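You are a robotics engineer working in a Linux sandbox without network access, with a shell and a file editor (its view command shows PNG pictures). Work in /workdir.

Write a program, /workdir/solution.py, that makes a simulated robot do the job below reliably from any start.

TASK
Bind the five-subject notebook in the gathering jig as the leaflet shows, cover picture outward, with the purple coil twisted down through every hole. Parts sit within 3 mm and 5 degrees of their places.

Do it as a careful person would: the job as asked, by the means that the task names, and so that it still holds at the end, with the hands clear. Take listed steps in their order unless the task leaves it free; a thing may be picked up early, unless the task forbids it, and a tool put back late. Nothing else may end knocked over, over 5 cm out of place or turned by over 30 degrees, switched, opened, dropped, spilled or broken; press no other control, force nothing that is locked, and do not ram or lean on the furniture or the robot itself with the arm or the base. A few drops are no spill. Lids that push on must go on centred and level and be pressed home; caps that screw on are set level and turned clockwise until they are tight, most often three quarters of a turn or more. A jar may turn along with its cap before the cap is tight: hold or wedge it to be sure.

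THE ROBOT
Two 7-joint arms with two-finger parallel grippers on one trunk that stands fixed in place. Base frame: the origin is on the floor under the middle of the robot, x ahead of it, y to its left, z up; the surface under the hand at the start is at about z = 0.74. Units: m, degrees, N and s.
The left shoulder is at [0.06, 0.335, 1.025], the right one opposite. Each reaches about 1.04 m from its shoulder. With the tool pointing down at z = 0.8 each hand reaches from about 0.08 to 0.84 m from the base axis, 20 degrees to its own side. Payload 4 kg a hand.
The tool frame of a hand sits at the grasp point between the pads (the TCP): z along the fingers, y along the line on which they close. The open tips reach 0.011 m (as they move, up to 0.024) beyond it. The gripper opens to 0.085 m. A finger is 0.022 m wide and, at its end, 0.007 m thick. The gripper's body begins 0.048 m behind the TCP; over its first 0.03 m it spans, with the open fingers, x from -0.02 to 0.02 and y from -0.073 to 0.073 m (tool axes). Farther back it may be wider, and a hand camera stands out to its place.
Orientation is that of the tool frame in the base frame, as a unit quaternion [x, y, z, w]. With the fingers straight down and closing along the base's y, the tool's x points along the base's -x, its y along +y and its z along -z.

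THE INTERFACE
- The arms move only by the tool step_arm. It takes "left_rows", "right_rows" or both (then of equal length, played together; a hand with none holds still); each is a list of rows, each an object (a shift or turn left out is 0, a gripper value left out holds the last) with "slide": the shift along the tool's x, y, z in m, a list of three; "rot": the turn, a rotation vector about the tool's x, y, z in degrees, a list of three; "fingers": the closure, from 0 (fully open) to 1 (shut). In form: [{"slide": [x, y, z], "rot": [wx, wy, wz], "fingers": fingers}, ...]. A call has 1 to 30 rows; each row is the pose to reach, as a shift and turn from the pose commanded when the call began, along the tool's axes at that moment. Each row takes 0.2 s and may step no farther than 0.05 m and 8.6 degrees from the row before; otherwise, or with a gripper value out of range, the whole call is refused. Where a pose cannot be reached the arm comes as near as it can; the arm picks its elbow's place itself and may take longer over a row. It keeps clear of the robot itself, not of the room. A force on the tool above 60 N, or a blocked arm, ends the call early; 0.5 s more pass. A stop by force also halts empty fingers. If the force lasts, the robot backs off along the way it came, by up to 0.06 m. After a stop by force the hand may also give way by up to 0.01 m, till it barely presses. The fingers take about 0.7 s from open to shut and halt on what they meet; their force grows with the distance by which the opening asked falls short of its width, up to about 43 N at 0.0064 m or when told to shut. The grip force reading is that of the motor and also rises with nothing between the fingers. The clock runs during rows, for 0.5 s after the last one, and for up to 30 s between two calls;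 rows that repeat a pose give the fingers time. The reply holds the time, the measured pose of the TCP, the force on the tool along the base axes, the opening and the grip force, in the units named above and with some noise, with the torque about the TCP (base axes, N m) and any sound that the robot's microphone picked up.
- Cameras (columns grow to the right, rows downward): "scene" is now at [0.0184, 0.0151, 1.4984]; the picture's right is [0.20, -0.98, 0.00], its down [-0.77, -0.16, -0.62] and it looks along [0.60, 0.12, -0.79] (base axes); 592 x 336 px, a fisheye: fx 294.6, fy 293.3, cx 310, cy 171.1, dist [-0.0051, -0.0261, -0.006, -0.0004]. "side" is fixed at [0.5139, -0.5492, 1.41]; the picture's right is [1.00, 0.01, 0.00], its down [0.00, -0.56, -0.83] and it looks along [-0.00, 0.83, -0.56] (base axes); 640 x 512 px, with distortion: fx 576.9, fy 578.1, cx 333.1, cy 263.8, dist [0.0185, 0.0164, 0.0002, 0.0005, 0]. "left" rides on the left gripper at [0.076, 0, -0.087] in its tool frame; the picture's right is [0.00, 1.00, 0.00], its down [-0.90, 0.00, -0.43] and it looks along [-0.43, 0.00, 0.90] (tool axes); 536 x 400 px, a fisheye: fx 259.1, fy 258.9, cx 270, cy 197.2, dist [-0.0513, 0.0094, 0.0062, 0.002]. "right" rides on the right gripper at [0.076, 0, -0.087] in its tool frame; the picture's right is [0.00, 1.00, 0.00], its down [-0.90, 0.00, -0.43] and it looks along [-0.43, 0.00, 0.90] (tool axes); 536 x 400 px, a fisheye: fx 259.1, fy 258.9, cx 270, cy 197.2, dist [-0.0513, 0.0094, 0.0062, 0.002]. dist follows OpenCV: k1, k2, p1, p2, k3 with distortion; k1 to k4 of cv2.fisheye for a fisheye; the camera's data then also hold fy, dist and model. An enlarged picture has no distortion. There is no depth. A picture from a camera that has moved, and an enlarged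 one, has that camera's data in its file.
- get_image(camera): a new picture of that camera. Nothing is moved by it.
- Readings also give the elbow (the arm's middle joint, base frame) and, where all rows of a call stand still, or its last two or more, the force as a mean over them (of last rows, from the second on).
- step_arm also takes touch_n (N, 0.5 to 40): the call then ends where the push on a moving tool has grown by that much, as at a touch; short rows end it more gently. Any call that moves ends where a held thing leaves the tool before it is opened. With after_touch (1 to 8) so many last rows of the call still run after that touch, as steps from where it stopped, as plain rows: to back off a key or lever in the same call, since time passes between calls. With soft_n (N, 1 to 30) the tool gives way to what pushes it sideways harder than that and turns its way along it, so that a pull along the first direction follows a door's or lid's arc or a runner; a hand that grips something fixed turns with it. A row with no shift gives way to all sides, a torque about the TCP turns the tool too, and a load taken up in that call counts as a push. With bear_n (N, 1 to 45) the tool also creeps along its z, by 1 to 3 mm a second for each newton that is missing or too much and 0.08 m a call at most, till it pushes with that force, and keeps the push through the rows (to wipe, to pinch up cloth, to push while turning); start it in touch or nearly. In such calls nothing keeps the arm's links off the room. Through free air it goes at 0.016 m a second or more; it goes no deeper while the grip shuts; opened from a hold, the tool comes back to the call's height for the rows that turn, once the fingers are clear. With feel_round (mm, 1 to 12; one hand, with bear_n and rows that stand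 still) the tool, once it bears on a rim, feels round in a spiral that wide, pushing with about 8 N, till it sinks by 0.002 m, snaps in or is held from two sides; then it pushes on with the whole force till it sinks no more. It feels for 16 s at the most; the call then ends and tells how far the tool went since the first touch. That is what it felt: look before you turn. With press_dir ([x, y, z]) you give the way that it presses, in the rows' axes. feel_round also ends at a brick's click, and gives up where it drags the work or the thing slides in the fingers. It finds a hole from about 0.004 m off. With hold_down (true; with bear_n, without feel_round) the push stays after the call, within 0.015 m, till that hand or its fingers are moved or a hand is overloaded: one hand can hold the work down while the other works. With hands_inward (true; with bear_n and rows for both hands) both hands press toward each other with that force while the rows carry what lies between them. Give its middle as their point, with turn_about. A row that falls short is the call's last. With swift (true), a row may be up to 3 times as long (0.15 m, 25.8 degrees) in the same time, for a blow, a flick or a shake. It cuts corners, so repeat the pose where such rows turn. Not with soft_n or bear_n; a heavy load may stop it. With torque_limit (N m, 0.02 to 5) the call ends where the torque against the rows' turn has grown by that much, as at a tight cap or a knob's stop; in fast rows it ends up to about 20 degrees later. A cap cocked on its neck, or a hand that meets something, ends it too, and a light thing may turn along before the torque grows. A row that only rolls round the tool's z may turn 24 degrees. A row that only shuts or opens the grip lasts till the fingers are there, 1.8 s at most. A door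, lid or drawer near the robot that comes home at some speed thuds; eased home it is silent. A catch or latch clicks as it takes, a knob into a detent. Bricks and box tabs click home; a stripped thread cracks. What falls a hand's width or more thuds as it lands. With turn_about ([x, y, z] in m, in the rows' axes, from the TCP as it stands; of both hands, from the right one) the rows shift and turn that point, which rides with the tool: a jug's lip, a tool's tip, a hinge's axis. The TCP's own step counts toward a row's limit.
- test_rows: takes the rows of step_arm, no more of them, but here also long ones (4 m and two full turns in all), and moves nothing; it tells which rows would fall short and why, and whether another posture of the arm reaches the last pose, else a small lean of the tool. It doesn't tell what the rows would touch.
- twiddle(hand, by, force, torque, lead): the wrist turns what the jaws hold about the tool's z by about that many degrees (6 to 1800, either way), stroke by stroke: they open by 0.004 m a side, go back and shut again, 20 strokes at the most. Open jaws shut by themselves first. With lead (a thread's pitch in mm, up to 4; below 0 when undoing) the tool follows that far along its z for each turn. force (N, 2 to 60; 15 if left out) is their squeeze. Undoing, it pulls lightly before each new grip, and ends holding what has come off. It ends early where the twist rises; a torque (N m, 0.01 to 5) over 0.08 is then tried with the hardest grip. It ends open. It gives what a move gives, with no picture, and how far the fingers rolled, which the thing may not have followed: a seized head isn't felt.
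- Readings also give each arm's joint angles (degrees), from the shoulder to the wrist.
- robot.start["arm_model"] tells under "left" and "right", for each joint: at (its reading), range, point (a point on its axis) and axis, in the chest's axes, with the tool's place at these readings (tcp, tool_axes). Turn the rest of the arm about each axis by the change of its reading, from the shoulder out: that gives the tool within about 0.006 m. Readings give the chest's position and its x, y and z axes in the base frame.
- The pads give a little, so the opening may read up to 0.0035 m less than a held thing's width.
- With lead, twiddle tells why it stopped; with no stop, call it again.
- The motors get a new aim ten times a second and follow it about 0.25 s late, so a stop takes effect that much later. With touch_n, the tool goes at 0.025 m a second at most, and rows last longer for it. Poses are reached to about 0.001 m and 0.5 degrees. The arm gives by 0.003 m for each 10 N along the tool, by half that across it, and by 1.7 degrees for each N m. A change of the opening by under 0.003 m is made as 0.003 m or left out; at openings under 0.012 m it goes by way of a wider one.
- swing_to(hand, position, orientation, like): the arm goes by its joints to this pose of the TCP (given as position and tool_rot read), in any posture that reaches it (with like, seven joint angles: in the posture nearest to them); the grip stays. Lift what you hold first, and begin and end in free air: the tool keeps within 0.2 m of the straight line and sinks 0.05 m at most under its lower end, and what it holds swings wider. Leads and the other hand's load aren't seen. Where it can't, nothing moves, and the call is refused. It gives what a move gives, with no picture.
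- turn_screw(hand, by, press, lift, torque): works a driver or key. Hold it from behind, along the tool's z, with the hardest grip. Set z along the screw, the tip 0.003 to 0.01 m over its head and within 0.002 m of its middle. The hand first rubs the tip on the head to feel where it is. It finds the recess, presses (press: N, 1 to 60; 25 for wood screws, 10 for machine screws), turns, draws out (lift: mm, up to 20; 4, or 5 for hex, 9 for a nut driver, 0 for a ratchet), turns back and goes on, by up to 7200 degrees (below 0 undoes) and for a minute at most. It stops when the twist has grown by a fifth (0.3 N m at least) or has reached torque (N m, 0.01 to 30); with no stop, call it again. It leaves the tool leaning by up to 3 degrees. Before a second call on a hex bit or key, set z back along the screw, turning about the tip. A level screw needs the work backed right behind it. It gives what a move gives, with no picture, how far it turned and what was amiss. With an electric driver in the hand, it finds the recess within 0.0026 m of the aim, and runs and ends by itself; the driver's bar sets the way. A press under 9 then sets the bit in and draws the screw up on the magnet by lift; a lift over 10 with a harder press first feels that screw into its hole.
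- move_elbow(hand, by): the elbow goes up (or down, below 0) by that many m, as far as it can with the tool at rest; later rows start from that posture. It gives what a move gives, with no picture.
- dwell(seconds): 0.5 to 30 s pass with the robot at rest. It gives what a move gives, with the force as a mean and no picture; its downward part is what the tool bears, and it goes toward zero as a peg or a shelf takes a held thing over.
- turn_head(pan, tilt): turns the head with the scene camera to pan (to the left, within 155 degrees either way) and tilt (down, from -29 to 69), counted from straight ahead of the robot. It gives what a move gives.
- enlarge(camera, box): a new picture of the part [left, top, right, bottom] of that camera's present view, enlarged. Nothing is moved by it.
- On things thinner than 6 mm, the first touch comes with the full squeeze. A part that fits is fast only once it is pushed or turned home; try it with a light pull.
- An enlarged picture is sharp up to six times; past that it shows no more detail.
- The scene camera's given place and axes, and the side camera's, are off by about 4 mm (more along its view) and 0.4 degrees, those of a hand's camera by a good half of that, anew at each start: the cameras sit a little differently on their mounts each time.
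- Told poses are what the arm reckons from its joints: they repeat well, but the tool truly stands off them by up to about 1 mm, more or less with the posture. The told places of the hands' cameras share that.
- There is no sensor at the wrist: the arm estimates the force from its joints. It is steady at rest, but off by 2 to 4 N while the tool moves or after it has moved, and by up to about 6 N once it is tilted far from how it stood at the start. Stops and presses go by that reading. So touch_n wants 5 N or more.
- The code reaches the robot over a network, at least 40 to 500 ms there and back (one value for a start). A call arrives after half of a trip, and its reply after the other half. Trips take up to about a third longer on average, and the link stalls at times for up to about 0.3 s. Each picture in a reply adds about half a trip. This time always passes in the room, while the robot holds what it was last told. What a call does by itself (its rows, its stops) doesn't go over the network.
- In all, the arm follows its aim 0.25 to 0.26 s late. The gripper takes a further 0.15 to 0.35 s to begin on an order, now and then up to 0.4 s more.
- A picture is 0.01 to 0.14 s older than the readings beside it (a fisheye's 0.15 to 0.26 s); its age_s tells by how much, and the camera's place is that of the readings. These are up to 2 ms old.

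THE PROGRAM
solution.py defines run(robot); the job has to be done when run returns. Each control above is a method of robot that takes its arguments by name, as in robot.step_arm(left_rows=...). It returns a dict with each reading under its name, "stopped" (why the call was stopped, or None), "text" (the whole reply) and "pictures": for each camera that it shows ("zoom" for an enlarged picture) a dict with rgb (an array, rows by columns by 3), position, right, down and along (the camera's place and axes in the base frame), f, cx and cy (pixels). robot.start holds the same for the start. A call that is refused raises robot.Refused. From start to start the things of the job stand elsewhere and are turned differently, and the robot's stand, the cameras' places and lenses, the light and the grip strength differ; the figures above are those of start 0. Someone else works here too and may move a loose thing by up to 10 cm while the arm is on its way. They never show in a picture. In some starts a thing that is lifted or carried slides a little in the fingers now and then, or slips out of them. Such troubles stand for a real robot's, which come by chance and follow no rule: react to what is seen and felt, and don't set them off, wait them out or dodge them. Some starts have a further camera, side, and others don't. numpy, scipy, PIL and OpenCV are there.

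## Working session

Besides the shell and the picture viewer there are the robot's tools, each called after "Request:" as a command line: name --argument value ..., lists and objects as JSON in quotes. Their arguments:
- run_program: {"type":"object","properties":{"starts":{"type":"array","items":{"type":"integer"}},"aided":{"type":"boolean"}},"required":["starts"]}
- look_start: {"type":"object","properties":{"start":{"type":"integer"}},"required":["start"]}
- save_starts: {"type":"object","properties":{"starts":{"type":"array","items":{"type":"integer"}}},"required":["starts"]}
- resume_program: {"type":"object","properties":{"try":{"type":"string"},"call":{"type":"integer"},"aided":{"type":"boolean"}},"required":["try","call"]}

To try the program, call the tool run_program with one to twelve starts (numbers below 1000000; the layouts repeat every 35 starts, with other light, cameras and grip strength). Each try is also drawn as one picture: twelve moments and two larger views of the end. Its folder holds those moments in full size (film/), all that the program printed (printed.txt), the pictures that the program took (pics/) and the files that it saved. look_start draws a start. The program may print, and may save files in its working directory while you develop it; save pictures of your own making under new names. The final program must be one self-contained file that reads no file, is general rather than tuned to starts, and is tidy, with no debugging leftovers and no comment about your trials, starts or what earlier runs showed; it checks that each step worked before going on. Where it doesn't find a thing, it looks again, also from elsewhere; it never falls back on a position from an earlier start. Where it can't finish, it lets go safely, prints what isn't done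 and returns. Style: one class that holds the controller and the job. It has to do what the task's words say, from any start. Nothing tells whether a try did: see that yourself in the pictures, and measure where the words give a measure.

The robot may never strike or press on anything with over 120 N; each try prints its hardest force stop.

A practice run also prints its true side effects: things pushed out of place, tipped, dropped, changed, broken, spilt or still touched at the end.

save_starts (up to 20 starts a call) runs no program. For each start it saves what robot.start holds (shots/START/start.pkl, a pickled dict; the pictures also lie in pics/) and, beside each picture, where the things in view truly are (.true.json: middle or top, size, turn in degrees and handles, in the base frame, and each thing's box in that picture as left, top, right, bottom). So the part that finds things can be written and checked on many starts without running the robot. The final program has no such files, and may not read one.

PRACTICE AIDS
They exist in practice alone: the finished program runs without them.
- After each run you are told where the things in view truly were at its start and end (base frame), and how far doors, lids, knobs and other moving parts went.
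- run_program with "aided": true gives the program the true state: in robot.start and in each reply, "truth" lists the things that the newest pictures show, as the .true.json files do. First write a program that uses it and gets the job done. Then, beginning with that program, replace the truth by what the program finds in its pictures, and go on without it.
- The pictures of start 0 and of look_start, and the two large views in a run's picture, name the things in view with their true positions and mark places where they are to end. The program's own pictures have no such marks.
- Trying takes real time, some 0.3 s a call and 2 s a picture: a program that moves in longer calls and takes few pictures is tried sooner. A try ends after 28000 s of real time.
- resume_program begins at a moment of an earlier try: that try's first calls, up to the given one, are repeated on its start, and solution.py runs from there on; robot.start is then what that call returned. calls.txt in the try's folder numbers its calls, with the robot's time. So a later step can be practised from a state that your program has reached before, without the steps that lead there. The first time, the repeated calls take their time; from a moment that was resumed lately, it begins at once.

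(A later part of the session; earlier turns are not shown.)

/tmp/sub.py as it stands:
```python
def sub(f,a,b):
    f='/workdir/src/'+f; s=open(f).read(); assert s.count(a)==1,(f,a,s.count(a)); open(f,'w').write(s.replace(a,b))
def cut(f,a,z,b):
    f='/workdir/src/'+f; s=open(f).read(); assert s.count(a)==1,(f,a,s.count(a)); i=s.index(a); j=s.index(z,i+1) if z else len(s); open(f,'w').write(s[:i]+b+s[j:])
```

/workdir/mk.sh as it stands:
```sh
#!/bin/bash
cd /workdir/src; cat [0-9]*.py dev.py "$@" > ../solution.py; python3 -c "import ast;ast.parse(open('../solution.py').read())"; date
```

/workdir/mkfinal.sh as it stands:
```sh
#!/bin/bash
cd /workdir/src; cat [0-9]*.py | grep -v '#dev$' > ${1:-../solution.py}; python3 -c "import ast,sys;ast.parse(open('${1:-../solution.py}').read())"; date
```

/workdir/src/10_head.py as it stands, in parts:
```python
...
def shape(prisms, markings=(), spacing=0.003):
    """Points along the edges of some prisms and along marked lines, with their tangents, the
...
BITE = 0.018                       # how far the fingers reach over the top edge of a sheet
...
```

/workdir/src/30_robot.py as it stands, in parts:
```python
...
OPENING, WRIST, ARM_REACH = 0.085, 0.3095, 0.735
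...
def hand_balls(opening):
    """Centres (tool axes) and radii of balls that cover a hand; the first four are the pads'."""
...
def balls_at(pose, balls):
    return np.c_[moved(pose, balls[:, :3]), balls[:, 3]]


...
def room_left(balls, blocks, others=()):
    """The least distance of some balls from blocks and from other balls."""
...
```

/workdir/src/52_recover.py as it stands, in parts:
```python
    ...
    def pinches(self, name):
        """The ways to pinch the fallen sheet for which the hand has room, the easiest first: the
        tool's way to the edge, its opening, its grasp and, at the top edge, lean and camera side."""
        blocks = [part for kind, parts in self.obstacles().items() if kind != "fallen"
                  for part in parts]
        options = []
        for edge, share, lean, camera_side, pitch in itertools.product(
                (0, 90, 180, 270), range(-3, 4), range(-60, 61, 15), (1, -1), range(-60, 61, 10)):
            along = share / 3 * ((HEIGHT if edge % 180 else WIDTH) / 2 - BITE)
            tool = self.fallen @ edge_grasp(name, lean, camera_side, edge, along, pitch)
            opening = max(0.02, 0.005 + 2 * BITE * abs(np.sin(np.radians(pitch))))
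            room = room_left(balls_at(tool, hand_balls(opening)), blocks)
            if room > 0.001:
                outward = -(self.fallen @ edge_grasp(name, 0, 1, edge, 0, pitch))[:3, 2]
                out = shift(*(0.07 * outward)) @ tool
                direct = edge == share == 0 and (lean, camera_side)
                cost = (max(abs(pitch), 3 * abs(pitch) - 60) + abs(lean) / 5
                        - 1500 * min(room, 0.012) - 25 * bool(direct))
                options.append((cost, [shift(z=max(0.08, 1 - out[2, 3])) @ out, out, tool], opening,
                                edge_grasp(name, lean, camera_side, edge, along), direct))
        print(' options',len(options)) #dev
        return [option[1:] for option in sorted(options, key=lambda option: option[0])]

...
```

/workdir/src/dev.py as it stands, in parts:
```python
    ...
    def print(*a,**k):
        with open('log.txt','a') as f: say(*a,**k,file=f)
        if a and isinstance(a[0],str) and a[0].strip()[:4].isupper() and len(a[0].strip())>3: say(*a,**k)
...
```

```bash
cd /workdir && grep -v '^   T\|^   \[' runs/058_start223/log.txt | cut -c1-200; echo; grep -v '^   \[' runs/059_start225/log.txt | cut -c1-200; ls runs/058_start223 runs/059_start225
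```

```text
TRUTH [([0.677, 0.459, 0.798], -83.0, 38), ([0.694, 0.04, 0.829], -77.0, 79), ([0.514, -0.002, 0.829], -77.0, 78), ([0.634, 0.025, 0.829], -77.0, 78)] [0.6775 0.4594 0.7978]
 marks [0.03 0.4  0.03 0.41] [0.07 0.07 0.01 0.01]
 fallen [0.678 0.46  0.797] 38 0.9
 options 275
 pinch left (-60, 1) [40.  0.  0.] [-0.001  0.     0.13 ] [ 0.01  0.68 -0.73] [ 12.  60.  20.  32.  25.  91. -54.]
at 18.8 l 379.5 [0.7244, 0.448, 0.8689] F [-1.4, -0.8, 0.7] T [0.18, 0.0, 0.02] w 0.0279 j7 -65.8 stopped in row 16 (left hand): the force on the tool changed by as much as was asked; the commanded po
pinched l 381.1 [0.7242, 0.4489, 0.8685] F [-0.7, -0.5, -1.0] T [0.18, -0.01, -0.08] w 0.0 j7 -65.2 
lifted l 386.1 [0.7355, 0.4513, 0.9998] F [0.2, -1.0, 0.2] T [0.11, -0.06, 0.11] w 0.0 j7 -53.0 
LOST again
lost l 386.1 [0.7355, 0.4513, 0.9998] F [0.2, -1.0, 0.2] T [0.11, -0.06, 0.11] w 0.0 j7 -53.0 
 marks [0.04 0.33 0.03 0.35] [0.12 0.12 0.01 0.01]
 fallen [0.677 0.459 0.799] 38 0.92
 options 286
 pinch left (-60, 1) [40.  0. -0.] [-0.001  0.     0.13 ] [ 0.01  0.68 -0.74] [ 12.  60.  20.  32.  25.  91. -54.]
at 18.3 l 455.1 [0.7242, 0.4479, 0.8694] F [-1.5, -1.3, 1.2] T [0.07, 0.07, -0.02] w 0.0288 j7 -65.4 stopped in row 17 (left hand): the force on the tool changed by as much as was asked; the commanded
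pinched l 456.6 [0.7239, 0.4488, 0.868] F [-0.3, -1.4, -1.4] T [0.21, 0.07, -0.01] w 0.0 j7 -65.4 
lifted l 461.5 [0.7344, 0.4497, 0.9994] F [0.9, -0.8, -0.5] T [0.09, 0.0, 0.16] w 0.0 j7 -53.9 
LOST again
lost l 461.5 [0.7344, 0.4497, 0.9994] F [0.9, -0.8, -0.5] T [0.09, 0.0, 0.16] w 0.0 j7 -53.9 
 marks [0.03 0.35 0.03 0.34] [0.01 0.01 0.11 0.11]
 fallen [0.677 0.459 0.798] 38 0.83
 options 277
 pinch left (-60, 1) [40. -0. -0.] [-0.001  0.     0.13 ] [ 0.    0.68 -0.74] [ 12.  60.  20.  31.  25.  91. -53.]
at 18.2 l 527.8 [0.7242, 0.4482, 0.8691] F [-2.7, -1.0, 1.8] T [0.05, -0.24, -0.12] w 0.0284 j7 -64.6 stopped in row 17 (left hand): the force on the tool changed by as much as was asked; the commande
pinched l 529.4 [0.7241, 0.4489, 0.8682] F [-0.9, -1.2, -0.4] T [0.12, -0.06, -0.08] w 0.0 j7 -64.8 
lifted l 534.4 [0.7352, 0.4497, 0.9995] F [0.2, -1.0, 0.0] T [0.16, 0.03, 0.23] w 0.0 j7 -53.3 
LOST again
lost l 534.4 [0.7352, 0.4497, 0.9995] F [0.2, -1.0, 0.0] T [0.16, 0.03, 0.23] w 0.0 j7 -53.3 
 marks [0.04 0.33 0.04 0.35] [0.11 0.11 0.01 0.01]
 fallen [0.677 0.459 0.799] 38 0.92
 options 281
 pinch left (-60, 1) [40.  0. -0.] [-0.001  0.     0.13 ] [ 0.01  0.67 -0.74] [ 12.  60.  20.  32.  25.  91. -54.]
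at 18.0 l 603.3 [0.7235, 0.4483, 0.8694] F [-2.0, 1.0, -0.2] T [-0.08, -0.09, 0.0] w 0.0284 j7 -64.7 stopped in row 16 (left hand): the force on the tool changed by as much as was asked; the commanded
pinched l 604.7 [0.7239, 0.4485, 0.8677] F [-0.7, 0.8, -1.0] T [-0.08, -0.13, 0.03] w 0.0 j7 -64.8 
lifted l 609.7 [0.7355, 0.4502, 0.9994] F [-1.1, -0.7, -1.3] T [0.11, -0.1, -0.09] w 0.0 j7 -52.7 
LOST again
lost l 609.7 [0.7355, 0.4502, 0.9994] F [-1.1, -0.7, -1.3] T [0.11, -0.1, -0.09] w 0.0 j7 -52.7 
SETBACK four times 617.3
saved end 617.3

TRUTH [([0.609, -0.013, 0.822], -71.0, 69)] [ 0.613  -0.0121  0.8262]
 marks [0.03 0.25 0.03 0.26] [0.   0.   0.01 0.01]
 fallen [ 0.613 -0.012  0.831] 67 0.59
   T b(41.0 -201.9 -14.4|19 69) p(54.5 -198.9 -4.9|19 78)
 options 16
 pinch left (0, 1) [30. -0.  0.] [-0.001  0.     0.13 ] [ 0.11  0.05 -0.99] [  34.   52.    3.   23.    3.  101. -141.]
at 0.0 l 258.9 [0.6299, -0.0067, 0.9062] F [-0.5, 0.1, 2.1] T [0.28, 0.04, 0.3] w 0.0236 j7 -141.8 
pinched l 264.8 [0.627, -0.0093, 0.9101] F [-3.9, -0.3, 5.9] T [-0.15, 0.84, 0.26] w 0.008 j7 -141.2 
lifted l 270.6 [0.6227, -0.0096, 1.0551] F [0.0, 1.0, 0.5] T [-0.27, -0.04, 0.28] w 0.004 j7 -140.3 
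   T b(37.1 -194.9 134.2|19 97) p(148.1 -166.9 11.6|19 78) p(-27.2 -221.9 -19.3|19 78) p(37.7 -195.9 142.4|19 97)
LOST again
lost l 270.6 [0.6227, -0.0096, 1.0551] F [0.0, 1.0, 0.5] T [-0.27, -0.04, 0.28] w 0.004 j7 -140.3 
 marks [0. 0. 0. 0.] [ 0.  0. -0. -0.]
 fallen [0.715 0.023 0.806] 127 0.13
   T b(29.9 -212.9 -26.5|19 126) p(148.1 -166.9 11.6|19 78) p(-27.2 -221.9 -19.3|19 78) p(33.9 -217.9 -25.8|19 126)
 marks [0. 0. 0. 0.] [0.01 0.01 0.   0.  ]
 fallen [0.797 0.053 0.794] 50 0.14
   T b(29.9 -212.9 -26.5|19 126) p(148.1 -166.9 11.6|19 78) p(-27.2 -221.9 -19.3|19 78) p(33.9 -217.9 -25.8|19 126)
 marks [0.04 0.05 0.04 0.05] [0.01 0.01 0.02 0.02]
 fallen [0.298 0.006 0.783] 37 0.41
   T b(29.9 -212.9 -26.5|19 126) p(148.1 -166.9 11.6|19 78) p(-27.2 -221.9 -19.3|19 78) p(33.9 -217.9 -25.8|19 126)
SETBACK the back board sheet has fallen and was not found 402.0
   T b(29.9 -212.9 -26.5|19 126) p(148.1 -166.9 11.6|19 78) p(-27.2 -221.9 -19.3|19 78) p(33.9 -217.9 -25.8|19 126)
saved end 402.0
runs/058_start223:
calls.txt
end.pkl
end_log.pkl
film
film.png
log.txt
n018.jpg
n019.jpg
n020.jpg
n021.jpg
n022.jpg
n023.jpg
n024.jpg
n025.jpg
pics
printed.txt
solution.py

runs/059_start225:
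calls.txt
end.pkl
end_log.pkl
film
film.png
log.txt
n007.jpg
n008.jpg
n009.jpg
n010.jpg
n011.jpg
pics
printed.txt
solution.py
```

```bash
cd /workdir && python3 -c "
import cv2,numpy as np
a=cv2.imread('runs/058_start223/n019.jpg'); b=cv2.imread('runs/059_start225/n008.jpg'); print(a.shape,b.shape)
W=max(a.shape[1],b.shape[1]); cv2.imwrite('/tmp/v.jpg',np.concatenate([np.pad(i,((0,0),(0,W-i.shape[1]),(0,0))) for i in (a,b)],0))"
```

```text
(592, 1128, 3) (592, 1128, 3)
```

View /tmp/v.jpg

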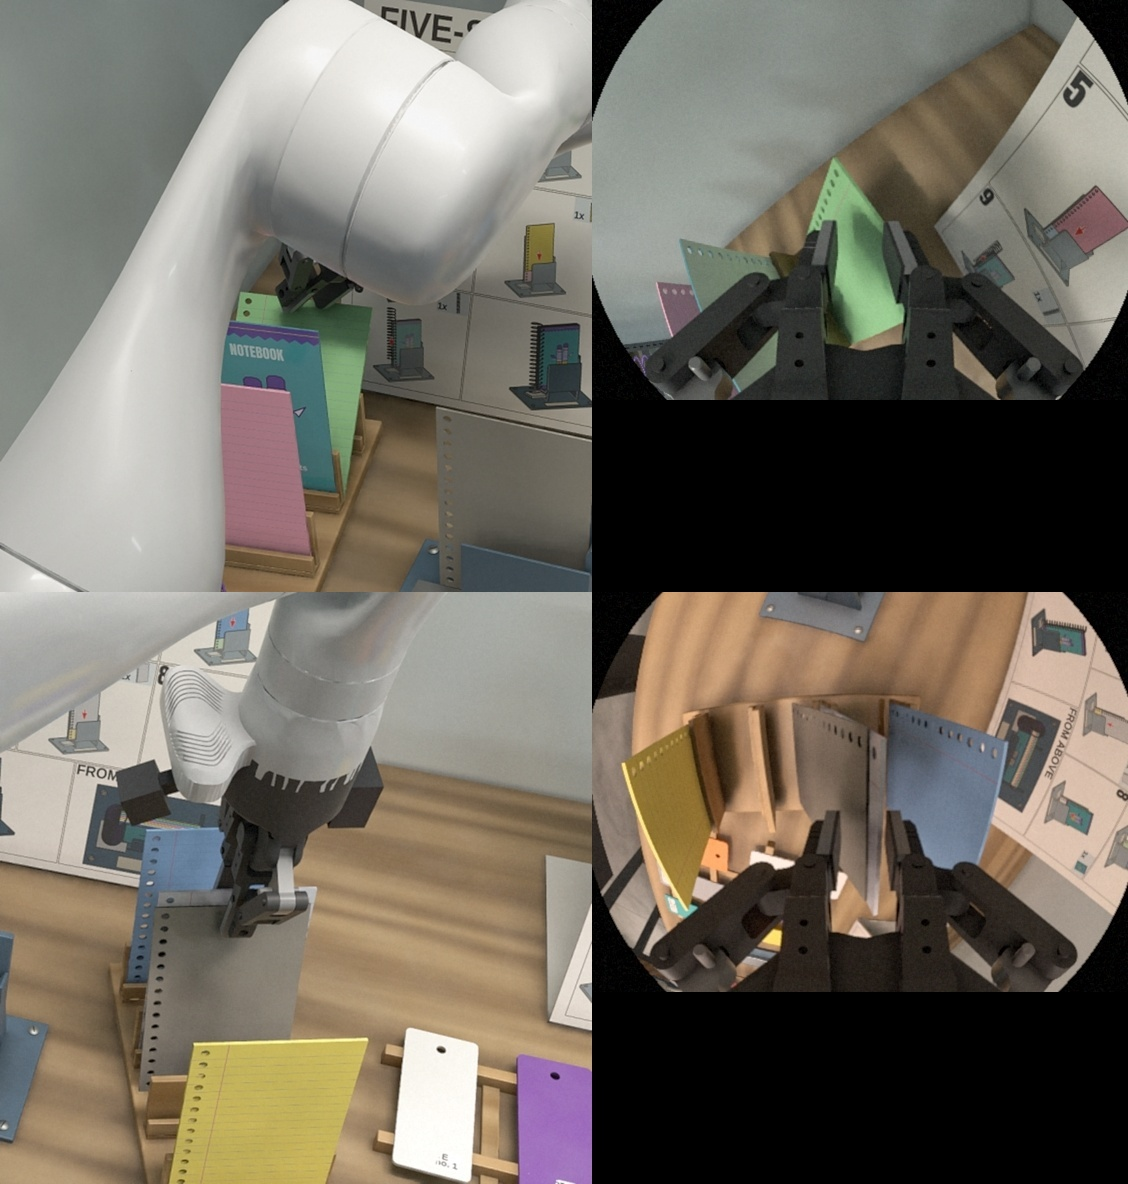

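```bash
cd /workdir && python3 - <<'EOF'
exec(open('/tmp/sub.py').read())
sub('src/52_recover.py',"""            opening = max(0.02, 0.005 + 2 * BITE * abs(np.sin(np.radians(pitch))))
            room = room_left(balls_at(tool, hand_balls(opening)), blocks)
""","""            opening = max(0.02, 0.013 + 2 * BITE * abs(np.sin(np.radians(pitch))))
            gap = (0, 0, 0.005, opening / 2)                 # nothing else may be caught in it
            room = room_left(balls_at(tool, np.vstack([hand_balls(opening), gap])), blocks)
""")
EOF
grep -n "def edge_grasp" -A14 src/10_head.py; cat tools/h3.py; ./mk.sh z8.py
```

```text
178:def edge_grasp(name, lean, camera_side, edge=0, along=0.0, pitch=0):
179-    """The tool pose, in a sheet's axes, that grips its top edge or the one that many degrees round,
180-    that far along it. The hand leans in the sheet's plane and is pitched out of it."""
181-    half = (WIDTH if edge % 180 else HEIGHT) / 2
182-    return (shift(-THICKNESS[name] / 2, 0, HEIGHT / 2) @ turn(x=edge) @ shift(0, along, half - BITE)
183-            @ turn(x=-lean) @ turn(y=pitch) @ frame((0, 0, TIP), (0, camera_side, 0), (0, 0, -1)))
184-
185-
186-def jig_shape():
187-    """The plate, the walls, the floor, the fence and the coil's pad, with label and screws."""
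188-    fence = [(-0.06, 0.03), (-0.0556, 0.03), (-0.0556, 0.0995), (-0.0584, 0.1044), (-0.06, 0.1044)]
189-    front = [(-0.0284, 0.03), (-0.0223, 0.03), (-0.0223, 0.0809), (-0.0263, 0.0893),
190-             (-0.0284, 0.0893)]
191-    prisms = [box(-0.0547, 0.0547, -0.087, 0.087, 0, 0.006),
192-              box(-0.005, 0.0007, -0.06, 0.0277, 0.03, 0.1339, TILTED),
exec(open('/workdir/tools/h1.py').read().split("if __name__")[0])
for tag,b,name in cases():
    t=time.time(); say(tag)
    try: b.plan_pinch(name)
    except RuntimeError as e: say('NONE')
    say('%.0fs'%(time.time()-t))
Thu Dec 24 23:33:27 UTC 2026Traceback (most recent call last):
  File "<stdin>", line 2, in <module>
  File "<string>", line 2, in sub
FileNotFoundError: [Errno 2] No such file or directory: '/workdir/src/src/52_recover.py'
```

```bash
cd /workdir && python3 - <<'EOF'
exec(open('/tmp/sub.py').read())
sub('52_recover.py',"""            opening = max(0.02, 0.005 + 2 * BITE * abs(np.sin(np.radians(pitch))))
            room = room_left(balls_at(tool, hand_balls(opening)), blocks)
""","""            opening = max(0.02, 0.013 + 2 * BITE * abs(np.sin(np.radians(pitch))))
            gap = (0, 0, 0.005, opening / 2)                 # nothing else may be caught in it
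            room = room_left(balls_at(tool, np.vstack([hand_balls(opening), gap])), blocks)
""")
EOF
./mk.sh z8.py; timeout 500 python3 tools/h3.py 2>&1 | cut -c1-170
```

```text
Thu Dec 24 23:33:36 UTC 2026
222ba
 options 0
NONE
1s
223gr
 options 262
 pinch left (-60, 1) [40.  0. -0.] [-0.001  0.     0.13 ] [ 0.    0.68 -0.73] [ 12.  60.  20.  31.  25.  91. -54.]
3s
223bl
 options 0
NONE
1s
225ba
 options 0
NONE
1s
228gr
 options 83
NONE
1s
228co
 options 560
 handover right -45 1 [[   4.   21.  -23.   78.  -43.   60. -104.]
 [   4.   25.   -8.   45.  -19.  107. -102.]]
 pinch left False [-40.   0.  -0.] [-0.001 -0.034  0.111] [ 0.57  0.77 -0.28] [ 46.  46.  22.  94.  72.  63. 104.]
2s
248bl
 options 0
NONE
1s
95co
 options 465
 handover right -45 1 [[  10.   19.  -15.   76.  -30.   67. -111.]
 [ -13.   22.  -14.   66.  -32.   94.  -87.]]
 pinch left False [-40.  -0.  -0.] [-0.001 -0.034  0.037] [ 0.61  0.64 -0.47] [ 46.  38.  13.  94.  67.  60. 127.]
2s
```

Request:
resume_program --try "048_start223" --call 139 --aided true

```text
start 223: the program ran to its end; ended at 617 s after 124 calls; force stops 0; side effects: none; picture: runs/060_start223/film.png
truly, at the start (base frame, m): back board middle [0.564, 0.053, 0.829], turned -69.0 degrees; punched section middle [0.685, 0.463, 0.829], turned -83.0 degrees; punched section middle [0.68, 0.098, 0.829], turned -69.0 degrees; punched section middle [0.562, 0.448, 0.829], turned -83.0 degrees; punched section middle [0.506, 0.031, 0.829], turned -69.0 degrees; punched section middle [0.622, 0.076, 0.829], turned -69.0 degrees; front cover middle [0.624, 0.455, 0.829], turned -83.0 degrees; short binding coil middle [0.487, 0.439, 0.837], turned -83.0 degrees; collating rack middle [0.583, 0.45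, 0.78], turned -83.0 degrees; sample board middle [0.463, -0.128, 0.755], turned -90.0 degrees; sample board middle [0.463, -0.21, 0.755], turned -90.0 degrees; collating rack middle [0.584, 0.061, 0.77], turned -69.0 degrees; drying rack middle [0.541, -0.21, 0.747], turned -90.0 degrees; sample board middle [0.619, -0.128, 0.755], turned -91.0 degrees; sample board middle [0.463, -0.292, 0.755], turned -91.0 degrees; sample board middle [0.619, -0.21, 0.755], turned -89.0 degrees
truly, at the end (base frame, m): back board middle [0.57, 0.242, 0.843], turned -90.0 degrees; punched section middle [0.676, 0.46, 0.798], turned -83.0 degrees; punched section middle [0.694, 0.04, 0.829], turned -77.0 degrees; punched section middle [0.561, 0.448, 0.829], turned -83.0 degrees; punched section middle [0.514, -0.002, 0.829], turned -77.0 degrees; punched section middle [0.634, 0.025, 0.829], turned -77.0 degrees; front cover middle [0.623, 0.456, 0.829], turned -83.0 degrees; short binding coil middle [0.486, 0.439, 0.837], turned -83.0 degrees; back cover middle [0.433, -0.42, 0.774], turned 180.0 degrees; cover rest middle [0.433, -0.42, 0.747], turned -90.0 degrees; sample board middle [0.463, -0.292, 0.755], turned -91.0 degrees; sample board middle [0.463, -0.21, 0.755], turned -90.0 degrees; sample board middle [0.463, -0.128, 0.755], turned -90.0 degrees; sample board middle [0.463, -0.548, 0.755], turned -90.0 degrees; drying rack middle [0.541, -0.21, 0.747], turned -90.0 degrees
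TRUTH [([0.677, 0.459, 0.798], -83.0, 38), ([0.694, 0.04, 0.829], -77.0, 79), ([0.514, -0.002, 0.829], -77.0, 78), ([0.634, 0.025, 0.829], -77.0, 78)] [0.6775 0.4594 0.7978]
LOST again
LOST again
LOST again
LOST again
SETBACK four times 614.6
```

Request:
resume_program --try "048_start228" --call 340 --aided true

```text
start 228: the program ran to its end; ended at 1089 s after 90 calls; force stops 0; side effects: none; picture: runs/061_start228/film.png
truly, at the start (base frame, m): back board middle [0.656, -0.047, 0.829], turned -80.0 degrees; punched section middle [0.715, 0.402, 0.829], turned -81.0 degrees; punched section middle [0.778, -0.027, 0.829], turned -80.0 degrees; punched section middle [0.593, 0.382, 0.829], turned -81.0 degrees; punched section middle [0.594, -0.058, 0.829], turned -80.0 degrees; punched section middle [0.717, -0.037, 0.829], turned -80.0 degrees; front cover middle [0.654, 0.392, 0.829], turned -81.0 degrees; short binding coil middle [0.518, 0.37, 0.837], turned -81.0 degrees; sample board middle [0.563, -0.228, 0.755], turned -90.0 degrees; collating rack middle [0.614, 0.385, 0.78], turned -81.0 degrees; sample board middle [0.563, -0.31, 0.755], turned -90.0 degrees; collating rack middle [0.677, -0.044, 0.77], turned -80.0 degrees; drying rack middle [0.641, -0.31, 0.747], turned -90.0 degrees; sample board middle [0.719, -0.228, 0.755], turned -91.0 degrees; sample board middle [0.563, -0.392, 0.755], turned -91.0 degrees
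truly, at the end (base frame, m): back board middle [0.669, 0.14, 0.843], turned -90.0 degrees; punched section middle [0.783, 0.419, 0.749], turned -79.0 degrees; punched section middle [0.667, 0.141, 0.844], turned -90.0 degrees; punched section middle [0.665, 0.142, 0.844], turned -90.0 degrees; punched section middle [0.663, 0.141, 0.844], turned -90.0 degrees; punched section middle [0.66, 0.139, 0.845], turned -90.0 degrees; front cover middle [0.658, 0.144, 0.845], turned -90.0 degrees; short binding coil middle [0.518, 0.369, 0.837], turned -84.0 degrees; sample board middle [0.563, -0.31, 0.755], turned -90.0 degrees; sample board middle [0.563, -0.392, 0.755], turned -91.0 degrees
TRUTH [([0.625, 0.353, 0.801], 87.0, 180)] [0.6563 0.4011 0.8071]
REFUSED swing left [ 44.  46.   9.  63.  54. 109. 139.] [ -9.   9. -23.  80. -44.  75. -87.]
REFUSED swing left [18. 28. -6. 72.  4. 92. 26.] [ -9.   9. -23.  80. -44.  75. -87.]
DONE cover 1077.3
```

```bash
cd /workdir && grep -v '^   T\|^   \[' runs/060_start223/log.txt | cut -c1-200 | head -12; echo; grep -v '^   \[' runs/061_start228/log.txt | cut -c1-200; ls runs/060_start223
```

```text
TRUTH [([0.677, 0.459, 0.798], -83.0, 38), ([0.694, 0.04, 0.829], -77.0, 79), ([0.514, -0.002, 0.829], -77.0, 78), ([0.634, 0.025, 0.829], -77.0, 78)] [0.6775 0.4594 0.7978]
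 marks [0.03 0.38 0.04 0.39] [0.08 0.08 0.01 0.01]
 fallen [0.678 0.46  0.797] 38 0.9
 options 262
 pinch left (-60, 1) [40. -0. -0.] [-0.001  0.     0.13 ] [ 0.01  0.68 -0.73] [ 12.  60.  20.  32.  25.  91. -54.]
at 17.6 l 378.9 [0.7241, 0.4485, 0.8677] F [-0.8, -0.6, 1.3] T [0.05, 0.07, 0.06] w 0.0372 j7 -65.8 stopped in row 17 (left hand): the force on the tool changed by as much as was asked; the commanded 
pinched l 380.6 [0.7238, 0.4489, 0.867] F [-0.2, -0.2, -1.4] T [0.1, 0.02, 0.01] w 0.0 j7 -65.6 
lifted l 385.5 [0.7355, 0.4494, 0.999] F [-0.6, -0.4, -0.7] T [0.05, -0.23, -0.01] w 0.0 j7 -53.3 
LOST again
lost l 385.5 [0.7355, 0.4494, 0.999] F [-0.6, -0.4, -0.7] T [0.05, -0.23, -0.01] w 0.0 j7 -53.3 
 marks [0.03 0.35 0.03 0.33] [0.01 0.01 0.11 0.11]
 fallen [0.677 0.459 0.799] 38 0.92

TRUTH [([0.625, 0.353, 0.801], 87.0, 180)] [0.6563 0.4011 0.8071]
 marks [0. 0. 0. 0.] [-0.04  0.02  0.03 -0.03]
 fallen [0.634 0.386 0.802] 59 0.09
   T b(-2.1 1.1 -0.7|0 79) p(126.5 280.1 -73.4|11 174) p(-4.2 2.1 -0.0|0 79) p(-6.2 3.1 -0.4|0 79) p(-8.1 2.1 -0.7|0 79) p(-11.3 0.1 -0.2|0 79) f(-38.1 214.1 -49.7|177 180)
 marks [0.01 0.   0.01 0.  ] [-0.02  0.01  0.01 -0.01]
 fallen [0.612 0.338 0.806] 65 0.14
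   T b(-2.1 1.1 -0.7|0 79) p(126.5 280.1 -73.4|11 174) p(-4.2 2.1 -0.0|0 79) p(-6.2 3.1 -0.4|0 79) p(-8.1 2.1 -0.7|0 79) p(-11.3 0.1 -0.2|0 79) f(-38.1 214.1 -49.7|177 180)
 marks [0. 0. 0. 0.] [ 0.04 -0.05 -0.04  0.05]
 fallen [0.753 0.42  0.798] 128 0.17
   T b(-2.1 1.1 -0.7|0 79) p(126.5 280.1 -73.4|11 174) p(-4.2 2.1 -0.0|0 79) p(-6.2 3.1 -0.4|0 79) p(-8.1 2.1 -0.7|0 79) p(-11.3 0.1 -0.2|0 79) f(-38.1 214.1 -49.7|177 180)
 marks [0.07 0.03 0.07 0.03] [-0.11  0.09  0.1  -0.1 ]
 fallen [0.595 0.339 0.825] 87 0.2
   T b(-2.1 1.1 -0.7|0 79) p(126.5 280.1 -73.4|11 174) p(-4.2 2.1 -0.0|0 79) p(-6.2 3.1 -0.4|0 79) p(-8.1 2.1 -0.7|0 79) p(-11.3 0.1 -0.2|0 79) f(-38.1 214.1 -49.7|177 180)
 marks [0. 0. 0. 0.] [ 0.02 -0.03 -0.03  0.03]
 fallen [0.597 0.372 0.806] 122 0.18
   T b(-2.1 1.1 -0.7|0 79) p(126.5 280.1 -73.4|11 174) p(-4.2 2.1 -0.0|0 79) p(-6.2 3.1 -0.4|0 79) p(-8.1 2.1 -0.7|0 79) p(-11.3 0.1 -0.2|0 79) f(-38.1 214.1 -49.7|177 180)
 marks [0.6  0.03 0.6  0.03] [-0.8  0.8  0.8 -0.8]
 fallen [0.624 0.353 0.804] 180 0.97
   T b(-2.1 1.1 -0.7|0 79) p(126.5 280.1 -73.4|11 174) p(-4.2 2.1 -0.0|0 79) p(-6.2 3.1 -0.4|0 79) p(-8.1 2.1 -0.7|0 79) p(-11.3 0.1 -0.2|0 79) f(-38.1 214.1 -49.7|177 180)
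 options 723
 handover right -45 1 [[ -9.  24. -23.  80. -44.  75. -87.]
 [-48.  29. -43.  97. -64.  82. 116.]]
 pinch left False [-10.   0.  -0.] [-0.001  0.034  0.018] [ 0.06  0.98 -0.17] [ 42.  61.   6.  62.  56. 111. 138.]
at 0.0 l 1014.2 [0.5648, 0.2975, 0.8075] F [-0.7, -2.1, 2.0] T [-0.31, 0.14, 0.07] w 0.0202 j7 123.0 
pinched l 1015.5 [0.5649, 0.2975, 0.8077] F [-1.5, -1.4, 4.5] T [-0.1, 0.22, 0.0] w 0.0032 j7 123.0 
lifted l 1022.6 [0.5607, 0.2289, 1.0003] F [-1.5, -1.0, 1.3] T [-0.29, -0.02, -0.2] w 0.0014 j7 139.4 
   T b(-2.1 1.1 -0.7|0 79) p(126.5 280.1 -73.4|11 174) p(-4.2 2.1 -0.0|0 79) p(-6.2 3.1 -0.4|0 79) p(-8.1 2.1 -0.7|0 79) p(-11.3 0.1 -0.2|0 79) f(-74.0 144.1 136.9|175 170)
REFUSED swing left [ 44.  46.   9.  63.  54. 109. 139.] [ -9.   9. -23.  80. -44.  75. -87.]
REFUSED swing left [18. 28. -6. 72.  4. 92. 26.] [ -9.   9. -23.  80. -44.  75. -87.]
 held [-0.42  0.11  1.06 -1.22 -1.52  0.65] 0.66
taken r 1057.3 [0.4942, -0.1033, 1.2078] F [-1.0, 0.8, -1.8] T [0.32, -0.02, -0.45] w 0.0022 j7 116.9 
giver l 1057.3 [0.5023, 0.0347, 1.15] F [-1.8, 0.7, 0.1] T [0.0, 0.02, -0.25] w 0.0022 j7 -86.9 
 held [ 0.95  0.06 -0.84 -0.83  0.27 -0.59] 0.83
in 0.0 r 1073.5 [0.6726, 0.1235, 0.9447] F [-0.9, 0.6, -0.4] T [0.07, 0.12, 0.03] w 0.0014 j7 70.4 
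 stack [ 0.3   5.88 -0.72  0.08  0.36 -1.07] 0.85 [-0.15 -0.26 -0.28]
   T b(-2.1 1.1 -0.7|0 79) p(126.5 280.1 -73.4|11 174) p(-4.2 2.1 -0.0|0 79) p(-6.2 3.1 -0.4|0 79) p(-8.1 2.1 -0.7|0 79) p(-11.3 0.1 -0.2|0 79) f(-13.2 5.1 -0.6|0 79)
DONE cover 1077.3
saved end 1077.3
calls.txt
end.pkl
end_log.pkl
film
film.png
log.txt
n018.jpg
n019.jpg
n020.jpg
n021.jpg
n022.jpg
n023.jpg
n024.jpg
n025.jpg
pics
printed.txt
solution.py
```

View /workdir/runs/060_start223/n019.jpg

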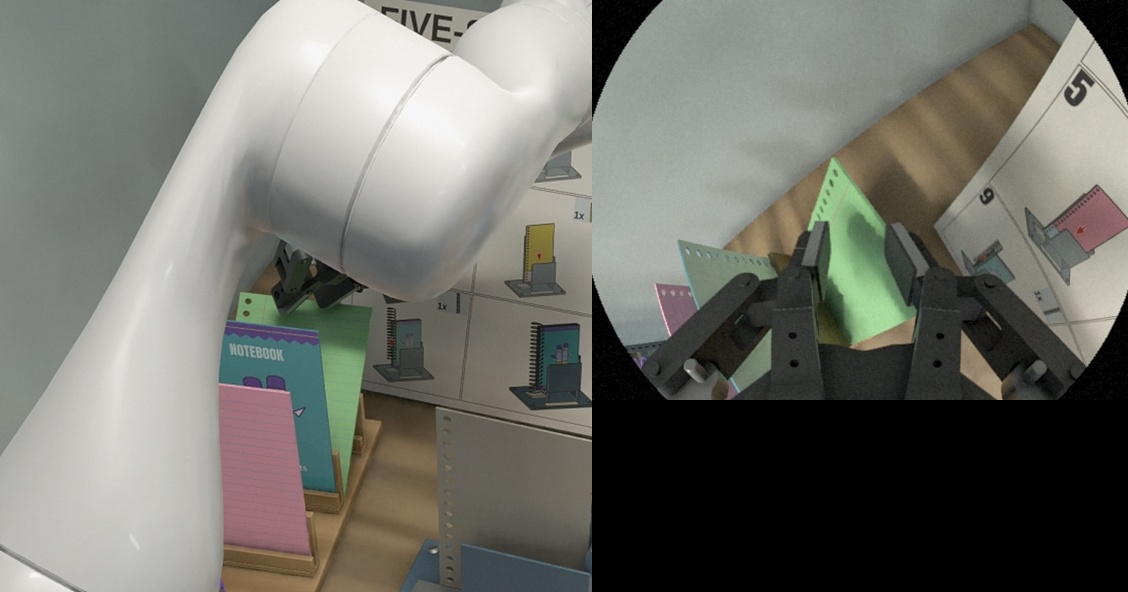

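```bash
cd /workdir && python3 - <<'EOF'
exec(open('/tmp/sub.py').read())
sub('52_recover.py',"""            opening = max(0.02, 0.013 + 2 * BITE * abs(np.sin(np.radians(pitch))))
""","""            depth = (BITE + 0.011 * abs(np.sin(np.radians(lean)))) / np.cos(np.radians(lean))
            opening = max(0.02, 0.008 + 2 * depth * abs(np.sin(np.radians(pitch))))
""")
sub('52_recover.py',"""            if room > 0.001:
""","""            if room > 0.001 and opening < OPENING:
""")
EOF
./mk.sh z8.py; timeout 500 python3 tools/h3.py 2>&1 | cut -c1-170
```

```text
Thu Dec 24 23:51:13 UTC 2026
222ba
 options 0
NONE
1s
223gr
 options 203
 pinch left (-30, 1) [50. -0.  0.] [-0.001  0.     0.13 ] [-0.01  0.33 -0.94] [ -0.  58.   9.  23.  12.  98. -67.]
4s
223bl
 options 0
NONE
1s
225ba
 options 0
NONE
1s
228gr
 options 61
NONE
1s
228co
 options 494
 handover right -45 1 [[   4.   21.  -23.   78.  -43.   60. -104.]
 [   4.   25.   -8.   45.  -19.  107. -102.]]
 pinch left False [-40.   0.  -0.] [-0.001 -0.034  0.111] [ 0.57  0.77 -0.28] [ 46.  46.  22.  94.  72.  63. 104.]
2s
248bl
 options 0
NONE
1s
95co
 options 388
 handover right -45 1 [[  10.   19.  -15.   76.  -30.   67. -111.]
 [ -13.   22.  -14.   66.  -32.   94.  -87.]]
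 pinch left False [-40.  -0.  -0.] [-0.001 -0.034  0.037] [ 0.61  0.64 -0.47] [ 46.  38.  13.  94.  67.  60. 127.]
2s
```

Request:
resume_program --try "048_start223" --call 139 --aided true

```text
start 223: the program ran to its end; ended at 411 s after 41 calls; force stops 0; side effects: none; picture: runs/062_start223/film.png
truly, at the start (base frame, m): back board middle [0.564, 0.053, 0.829], turned -69.0 degrees; punched section middle [0.685, 0.463, 0.829], turned -83.0 degrees; punched section middle [0.68, 0.098, 0.829], turned -69.0 degrees; punched section middle [0.562, 0.448, 0.829], turned -83.0 degrees; punched section middle [0.506, 0.031, 0.829], turned -69.0 degrees; punched section middle [0.622, 0.076, 0.829], turned -69.0 degrees; front cover middle [0.624, 0.455, 0.829], turned -83.0 degrees; short binding coil middle [0.487, 0.439, 0.837], turned -83.0 degrees; collating rack middle [0.583, 0.45, 0.78], turned -83.0 degrees; sample board middle [0.463, -0.128, 0.755], turned -90.0 degrees; sample board middle [0.463, -0.21, 0.755], turned -90.0 degrees; collating rack middle [0.584, 0.061, 0.77], turned -69.0 degrees; drying rack middle [0.541, -0.21, 0.747], turned -90.0 degrees; sample board middle [0.619, -0.128, 0.755], turned -91.0 degrees; sample board middle [0.463, -0.292, 0.755], turned -91.0 degrees; sample board middle [0.619, -0.21, 0.755], turned -89.0 degrees
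truly, at the end (base frame, m): back board middle [0.568, 0.242, 0.843], turned -90.0 degrees; punched section middle [0.565, 0.241, 0.844], turned -90.0 degrees; punched section middle [0.694, 0.04, 0.829], turned -77.0 degrees; punched section middle [0.606, 0.455, 0.829], turned -92.0 degrees; punched section middle [0.514, -0.002, 0.829], turned -77.0 degrees; punched section middle [0.634, 0.025, 0.829], turned -77.0 degrees; front cover middle [0.668, 0.453, 0.829], turned -92.0 degrees; short binding coil middle [0.53, 0.457, 0.837], turned -90.0 degrees; back cover middle [0.433, -0.42, 0.774], turned 180.0 degrees; cover rest middle [0.433, -0.42, 0.747], turned -90.0 degrees; sample board middle [0.463, -0.292, 0.755], turned -91.0 degrees; sample board middle [0.463, -0.21, 0.755], turned -90.0 degrees; sample board middle [0.463, -0.128, 0.755], turned -90.0 degrees; sample board middle [0.463, -0.548, 0.755], turned -90.0 degrees; drying rack middle [0.541, -0.21, 0.747], turned -90.0 degrees
TRUTH [([0.677, 0.459, 0.798], -83.0, 38), ([0.694, 0.04, 0.829], -77.0, 79), ([0.514, -0.002, 0.829], -77.0, 78), ([0.634, 0.025, 0.829], -77.0, 78)] [0.6775 0.4594 0.7978]
DONE green 404.8
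```

```bash
cd /workdir && ./mkfinal.sh && python3 tools/lint.py solution.py; wc -l solution.py; cp -r src /tmp/src_063; cp solution.py /tmp/final_063.py; sed -n 1,260p solution.py
```

```text
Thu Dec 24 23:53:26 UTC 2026
unused top {'run'}
classes ['Binder']
unused methods {'__init__'}
attrs never read set() never set set()
move UNDEFINED {'opening', 'step'}
no doc: ['__init__']
1389 101         tool's way to the edge, its opening, its grasp and, at the top edge, lean and camera side."""
1861 solution.py
"""Gathers the five-subject notebook in its jig and twists the coil down through the holes.

Poses are 4 x 4 matrices in the base frame; lengths are in metres, angles in degrees. The frames
of the jig, the racks and the sheets have x toward their back, y to their left and z up.
"""
import itertools

import cv2
import numpy as np
from scipy.optimize import linear_sum_assignment
from scipy.spatial import ConvexHull
from scipy.spatial.distance import cdist
from scipy.spatial.transform import Rotation

HANDS = ("left", "right")
inv = np.linalg.inv


# ---------------------------------------------------------------- geometry

def shift(x=0.0, y=0.0, z=0.0):
    matrix = np.eye(4)
    matrix[:3, 3] = x, y, z
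    return matrix


def twist(vector):
    """The pose given by a shift and a rotation vector (radians)."""
    matrix = shift(*vector[:3])
    matrix[:3, :3] = cv2.Rodrigues(np.array(vector[3:], float))[0]
    return matrix


def untwist(matrix):
    return np.r_[matrix[:3, 3], Rotation.from_matrix(matrix[:3, :3]).as_rotvec()]


def turn(x=0.0, y=0.0, z=0.0):
    return twist(np.radians([0, 0, 0, x, y, z]))


def frame(origin, x_axis, z_axis):
    """The pose at origin with that z axis and its x axis as near as may be to x_axis."""
    z = np.array(z_axis, float) / np.linalg.norm(z_axis)
    y = np.cross(z, x_axis)
    y /= np.linalg.norm(y)
    matrix = shift(*origin)
    matrix[:3, :3] = np.stack([np.cross(y, z), y, z], 1)
    return matrix


def moved(matrix, points):
    return np.asarray(points) @ matrix[:3, :3].T + matrix[:3, 3]


def apart(a, b):
    """The distance and the angle between two poses."""
    gap = untwist(inv(a) @ b)
    return np.linalg.norm(gap[:3]), np.degrees(np.linalg.norm(gap[3:]))


def between(start, goals, step, angle):
    """Poses from start through all goals, at most that step and that angle apart."""
    poses = []
    for goal in goals:
        distance, turned = apart(start, goal)
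        count = int(max(distance / step, turned / angle)) + 1
        gap = untwist(inv(start) @ goal)
        poses += [start @ twist(gap * (i + 1) / count) for i in range(count)]
        start = goal
    return poses


def prism(profile, y0, y1, place=np.eye(4)):
    """The corners of a convex (x, z) profile drawn out along y."""
    return moved(place, [(x, y, z) for y in (y0, y1) for x, z in profile])


def box(x0, x1, y0, y1, z0, z1, place=np.eye(4)):
    return prism([(x0, z0), (x1, z0), (x1, z1), (x0, z1)], y0, y1, place)


def planes_of(corners):
    return np.unique(np.round(ConvexHull(corners).equations, 7), axis=0)


def circle(radius, count, place):
    angles = np.linspace(0, 2 * np.pi, count + 1)
    return moved(place, np.stack([np.cos(angles), np.sin(angles), 0 * angles], 1) * radius)


def shape(prisms, markings=(), spacing=0.003):
    """Points along the edges of some prisms and along marked lines, with their tangents, the
    normals of the two faces that meet at each, and the prisms as solids."""
    points, tangents, faces, solids = [], [], [], []

    def sample(a, b, normals):
        length = np.linalg.norm(b - a)
        count = max(1, int(length / spacing))
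        points.extend(a + (b - a) * (i + 0.5) / count for i in range(count))
        tangents.extend([(b - a) / length] * count)
        faces.extend([normals] * count)

    for corners in prisms:
        planes = planes_of(corners)
        solids.append(planes)
        n = len(corners) // 2
        for i in range(n):
            j = (i + 1) % n
            for a, b in corners[[(i, j), (n + i, n + j), (i, n + i)], :]:
                nearest = np.argsort(np.abs(planes @ np.r_[(a + b) / 2, 1]))
                sample(a, b, planes[nearest[:2], :3])
    for line in markings:
        for a, b in zip(line, line[1:]):
            sample(a, b, np.zeros((2, 3)))
    return {"points": np.array(points), "tangents": np.array(tangents), "faces": np.array(faces),
            "solids": solids, "wire": False}


def joined(*parts):
    """One shape made of several, each given with its pose."""
    return {"points": np.concatenate([moved(pose, part["points"]) for part, pose in parts]),
            "tangents": np.concatenate([part["tangents"] @ pose[:3, :3].T for part, pose in parts]),
            "faces": np.concatenate([part["faces"] @ pose[:3, :3].T for part, pose in parts]),
            "solids": [planes @ inv(pose) for part, pose in parts for planes in part["solids"]],
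            "wire": False}


def blocked(points, eye, solids):
    """Which points have one of the solids between them and the eye."""
    hidden = np.zeros(len(points), bool)
    for planes in solids:
        depth = points @ planes[:, :3].T + planes[:, 3] + 0.0003
        slope = (eye - points) @ planes[:, :3].T
        reach = -depth / np.where(slope == 0, 1e-12, slope)
        enters = np.where(slope < 0, reach, 0).max(1).clip(0)
        leaves = np.where(slope >= 0, reach, 1).min(1).clip(None, 1)
        hidden |= enters < leaves
    return hidden


# ---------------------------------------------------------------- the things of the job

TABLE = 0.74
LEAN = 10.0                        # the pocket of the jig and the slots of the racks lean back
WIDTH, HEIGHT = 0.105, 0.148       # of every sheet
HOLE_Y, TOP_HOLE, HOLES = 0.0447, 0.1410, 15
PITCH, COIL_RADIUS, TURNS = 0.00967, 0.01395, 17.5
COIL_LENGTH = PITCH * TURNS
THICKNESS = {"back board": 0.0018, "green": 0.0024, "blue": 0.0024, "pink": 0.0024,
             "yellow": 0.0024, "white": 0.0024, "cover": 0.0018}
ORDER = tuple(THICKNESS)           # as the leaflet shows them, from the back to the front
STACK = sum(THICKNESS.values())
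COLOURS = {"back board": (-0.12, 0.12, 0.13), "green": (-0.17, 0.01, -0.51),     # as tones, less
           "blue": (0.16, -0.5, 0.14), "pink": (0.02, 0.2, 0.65),                # their mean
           "yellow": (0.06, 0.77, -0.45), "white": (0.36, -0.05, 0.2),
           "cover": (-0.32, -0.55, -0.16), "wood": (-0.2, 0.37, 0.1)}

TILTED = turn(y=LEAN)
POCKET = TILTED @ shift(-0.005, -0.0031, 0.030)      # middle of the back wall's foot, for a sheet
POCKET_DEPTH, FRONT_WALL = 0.0173, 0.0593
SPINE = shift(-STACK / 2, HOLE_Y + 0.0126, 0)        # the axis of the bound coil, in the pocket
COVER_PLACE = inv(SPINE) @ shift(THICKNESS["cover"] - STACK)         # as seen from that axis
FINISH = -16 * 360                 # the phase of the coil's tip once it is through every hole
COIL_GRIP = 0.027                  # the opening asked of fingers that hold the coil
LIFTS = ((-0.01, 0.05, 0.025), (0, 0, 0.012))        # the way of the coil to the top of the spine
TIP = 0.024                        # how far the shut fingers reach beyond the TCP
BITE = 0.018                       # how far the fingers reach over the top edge of a sheet
SLOTS = {"left": (-0.021, 0.041, 0.103), "right": (-0.083, -0.021, 0.041, 0.103)}
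PEG = shift(-0.097, 0, 0.0128)                       # the coil's foot, in the left rack


def slot_place(slot):
    """Where a sheet stands in a rack."""
    return shift(slot, 0, 0.089) @ TILTED @ shift(0.001, 0, -HEIGHT / 2)


def edge_grasp(name, lean, camera_side, edge=0, along=0.0, pitch=0):
    """The tool pose, in a sheet's axes, that grips its top edge or the one that many degrees round,
    that far along it. The hand leans in the sheet's plane and is pitched out of it."""
    half = (WIDTH if edge % 180 else HEIGHT) / 2
    return (shift(-THICKNESS[name] / 2, 0, HEIGHT / 2) @ turn(x=edge) @ shift(0, along, half - BITE)
            @ turn(x=-lean) @ turn(y=pitch) @ frame((0, 0, TIP), (0, camera_side, 0), (0, 0, -1)))


def jig_shape():
    """The plate, the walls, the floor, the fence and the coil's pad, with label and screws."""
    fence = [(-0.06, 0.03), (-0.0556, 0.03), (-0.0556, 0.0995), (-0.0584, 0.1044), (-0.06, 0.1044)]
    front = [(-0.0284, 0.03), (-0.0223, 0.03), (-0.0223, 0.0809), (-0.0263, 0.0893),
             (-0.0284, 0.0893)]
    prisms = [box(-0.0547, 0.0547, -0.087, 0.087, 0, 0.006),
              box(-0.005, 0.0007, -0.06, 0.0277, 0.03, 0.1339, TILTED),
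              prism(front, -0.06, 0.0277, TILTED),
              box(-0.0284, 0.0007, -0.06, 0.0338, 0.0242, 0.03, TILTED),
              prism(fence, 0.005, 0.0224, TILTED @ turn(z=90)),
              box(-0.0317, 0.0057, 0.0342, 0.0738, 0.014, 0.017, TILTED)]
    label = np.array([(-0.0508, -0.0473), (-0.0347, -0.0473), (-0.0347, 0.0426),
                      (-0.0508, 0.0426), (-0.0508, -0.0473)])
    screws = [circle(0.0046, 8, shift(x, y, 0.0065))
              for x in (-0.045, 0.045) for y in (-0.0777, 0.0777)]
    return shape(prisms, [np.c_[label, [0.0063] * 5]] + screws)


def sheet_shape(thickness):
    """A sheet, or a stack of them, whose origin is the middle of its lower back edge."""
    holes = [circle(0.0025, 6, shift(-thickness, HOLE_Y, TOP_HOLE - i * PITCH) @ turn(y=90))
             for i in range(HOLES)]
    return shape([box(-thickness, 0, -WIDTH / 2, WIDTH / 2, 0, HEIGHT)], holes)


def lip(slot):
    """The solid that hides the foot of a sheet in a rack."""
    return planes_of(box(-0.012, 0.004, -0.06, 0.06, -0.004, 0.014, slot_place(slot)))


def walls(side):
    """The place and the bounds of each wall and lip of a rack."""
    return [(slot_place(slot), (x, 0.006, -0.056, 0.056, -0.004, z))
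            for slot in SLOTS[side] for x, z in ((0, 0.044), (-0.012, 0.014))]


def rack_shape(slots):
    """A rack with sheets in these slots."""
    rack = joined((shape([box(-0.125, 0.125, -0.06, 0.06, 0, 0.012)]), np.eye(4)),
                  *[(sheet_shape(0.002), slot_place(slot)) for slot in slots])
    rack["solids"] += [lip(slot) for slot in slots]
    return rack


def helix(turns):
    """Points and tangents of the coil's wire; its lower tip lies on the x axis."""
    angle = 2 * np.pi * np.asarray(turns, float)
    cos, sin = COIL_RADIUS * np.cos(angle), COIL_RADIUS * np.sin(angle)
    tangents = np.stack([-sin, cos, 0 * angle + PITCH / (2 * np.pi)], 1)
    return (np.stack([cos, sin, PITCH * angle / (2 * np.pi)], 1),
            tangents / np.linalg.norm(tangents, axis=1, keepdims=True))


def coil_shape():
    points, tangents = helix(np.arange(0.05, TURNS, 0.05))
    return {"points": points, "tangents": tangents, "solids": [], "wire": True}


def track(phase):
    """The coil's pose on the spine once its tip has gone round to that angle; clockwise is down,
    and at -90 the tip is in the middle of the top hole."""
    return shift(z=TOP_HOLE + (phase + 90) / 360 * PITCH) @ turn(z=phase)


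JIG, COIL = jig_shape(), coil_shape()
SHEETS = {name: sheet_shape(thickness) for name, thickness in THICKNESS.items()}
BOOK = joined((JIG, inv(POCKET @ SPINE)), (sheet_shape(STACK - 0.0025), inv(SPINE)),
              (SHEETS["cover"], COVER_PLACE))        # the filled jig, as seen from the coil's axis


# ---------------------------------------------------------------- pictures

WIRE_TONE = np.array([-0.5, 0, 1])           # the coil's wire is dark and purple
```

```bash
cd /workdir && python3 - <<'EOF'
exec(open('/tmp/sub.py').read())
sub('52_recover.py','''        tool's way to the edge, its opening, its grasp and, at the top edge, lean and camera side."""''','''        tool's way in, its opening, its grasp and, at the top edge, its lean and camera side."""''')
EOF
./mkfinal.sh && python3 tools/lint.py solution.py; rm -rf /tmp/src_063; cp -r src /tmp/src_063; cp solution.py /tmp/final_063.py; grep -n -i -E "truth|pickle|open\(|start [0-9]|trial|run [0-9]|print\(" solution.py
```

```text
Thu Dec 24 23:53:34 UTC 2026
unused top {'run'}
classes ['Binder']
unused methods {'__init__'}
attrs never read set() never set set()
move UNDEFINED {'opening', 'step'}
no doc: ['__init__']
1850:                print("Not done: %s (%s)." % (", ".join(list(steps)[number:]), reason))
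1853:            print("The notebook is bound.")
1857:            print("The hands could not be parked (%s)." % reason)
```

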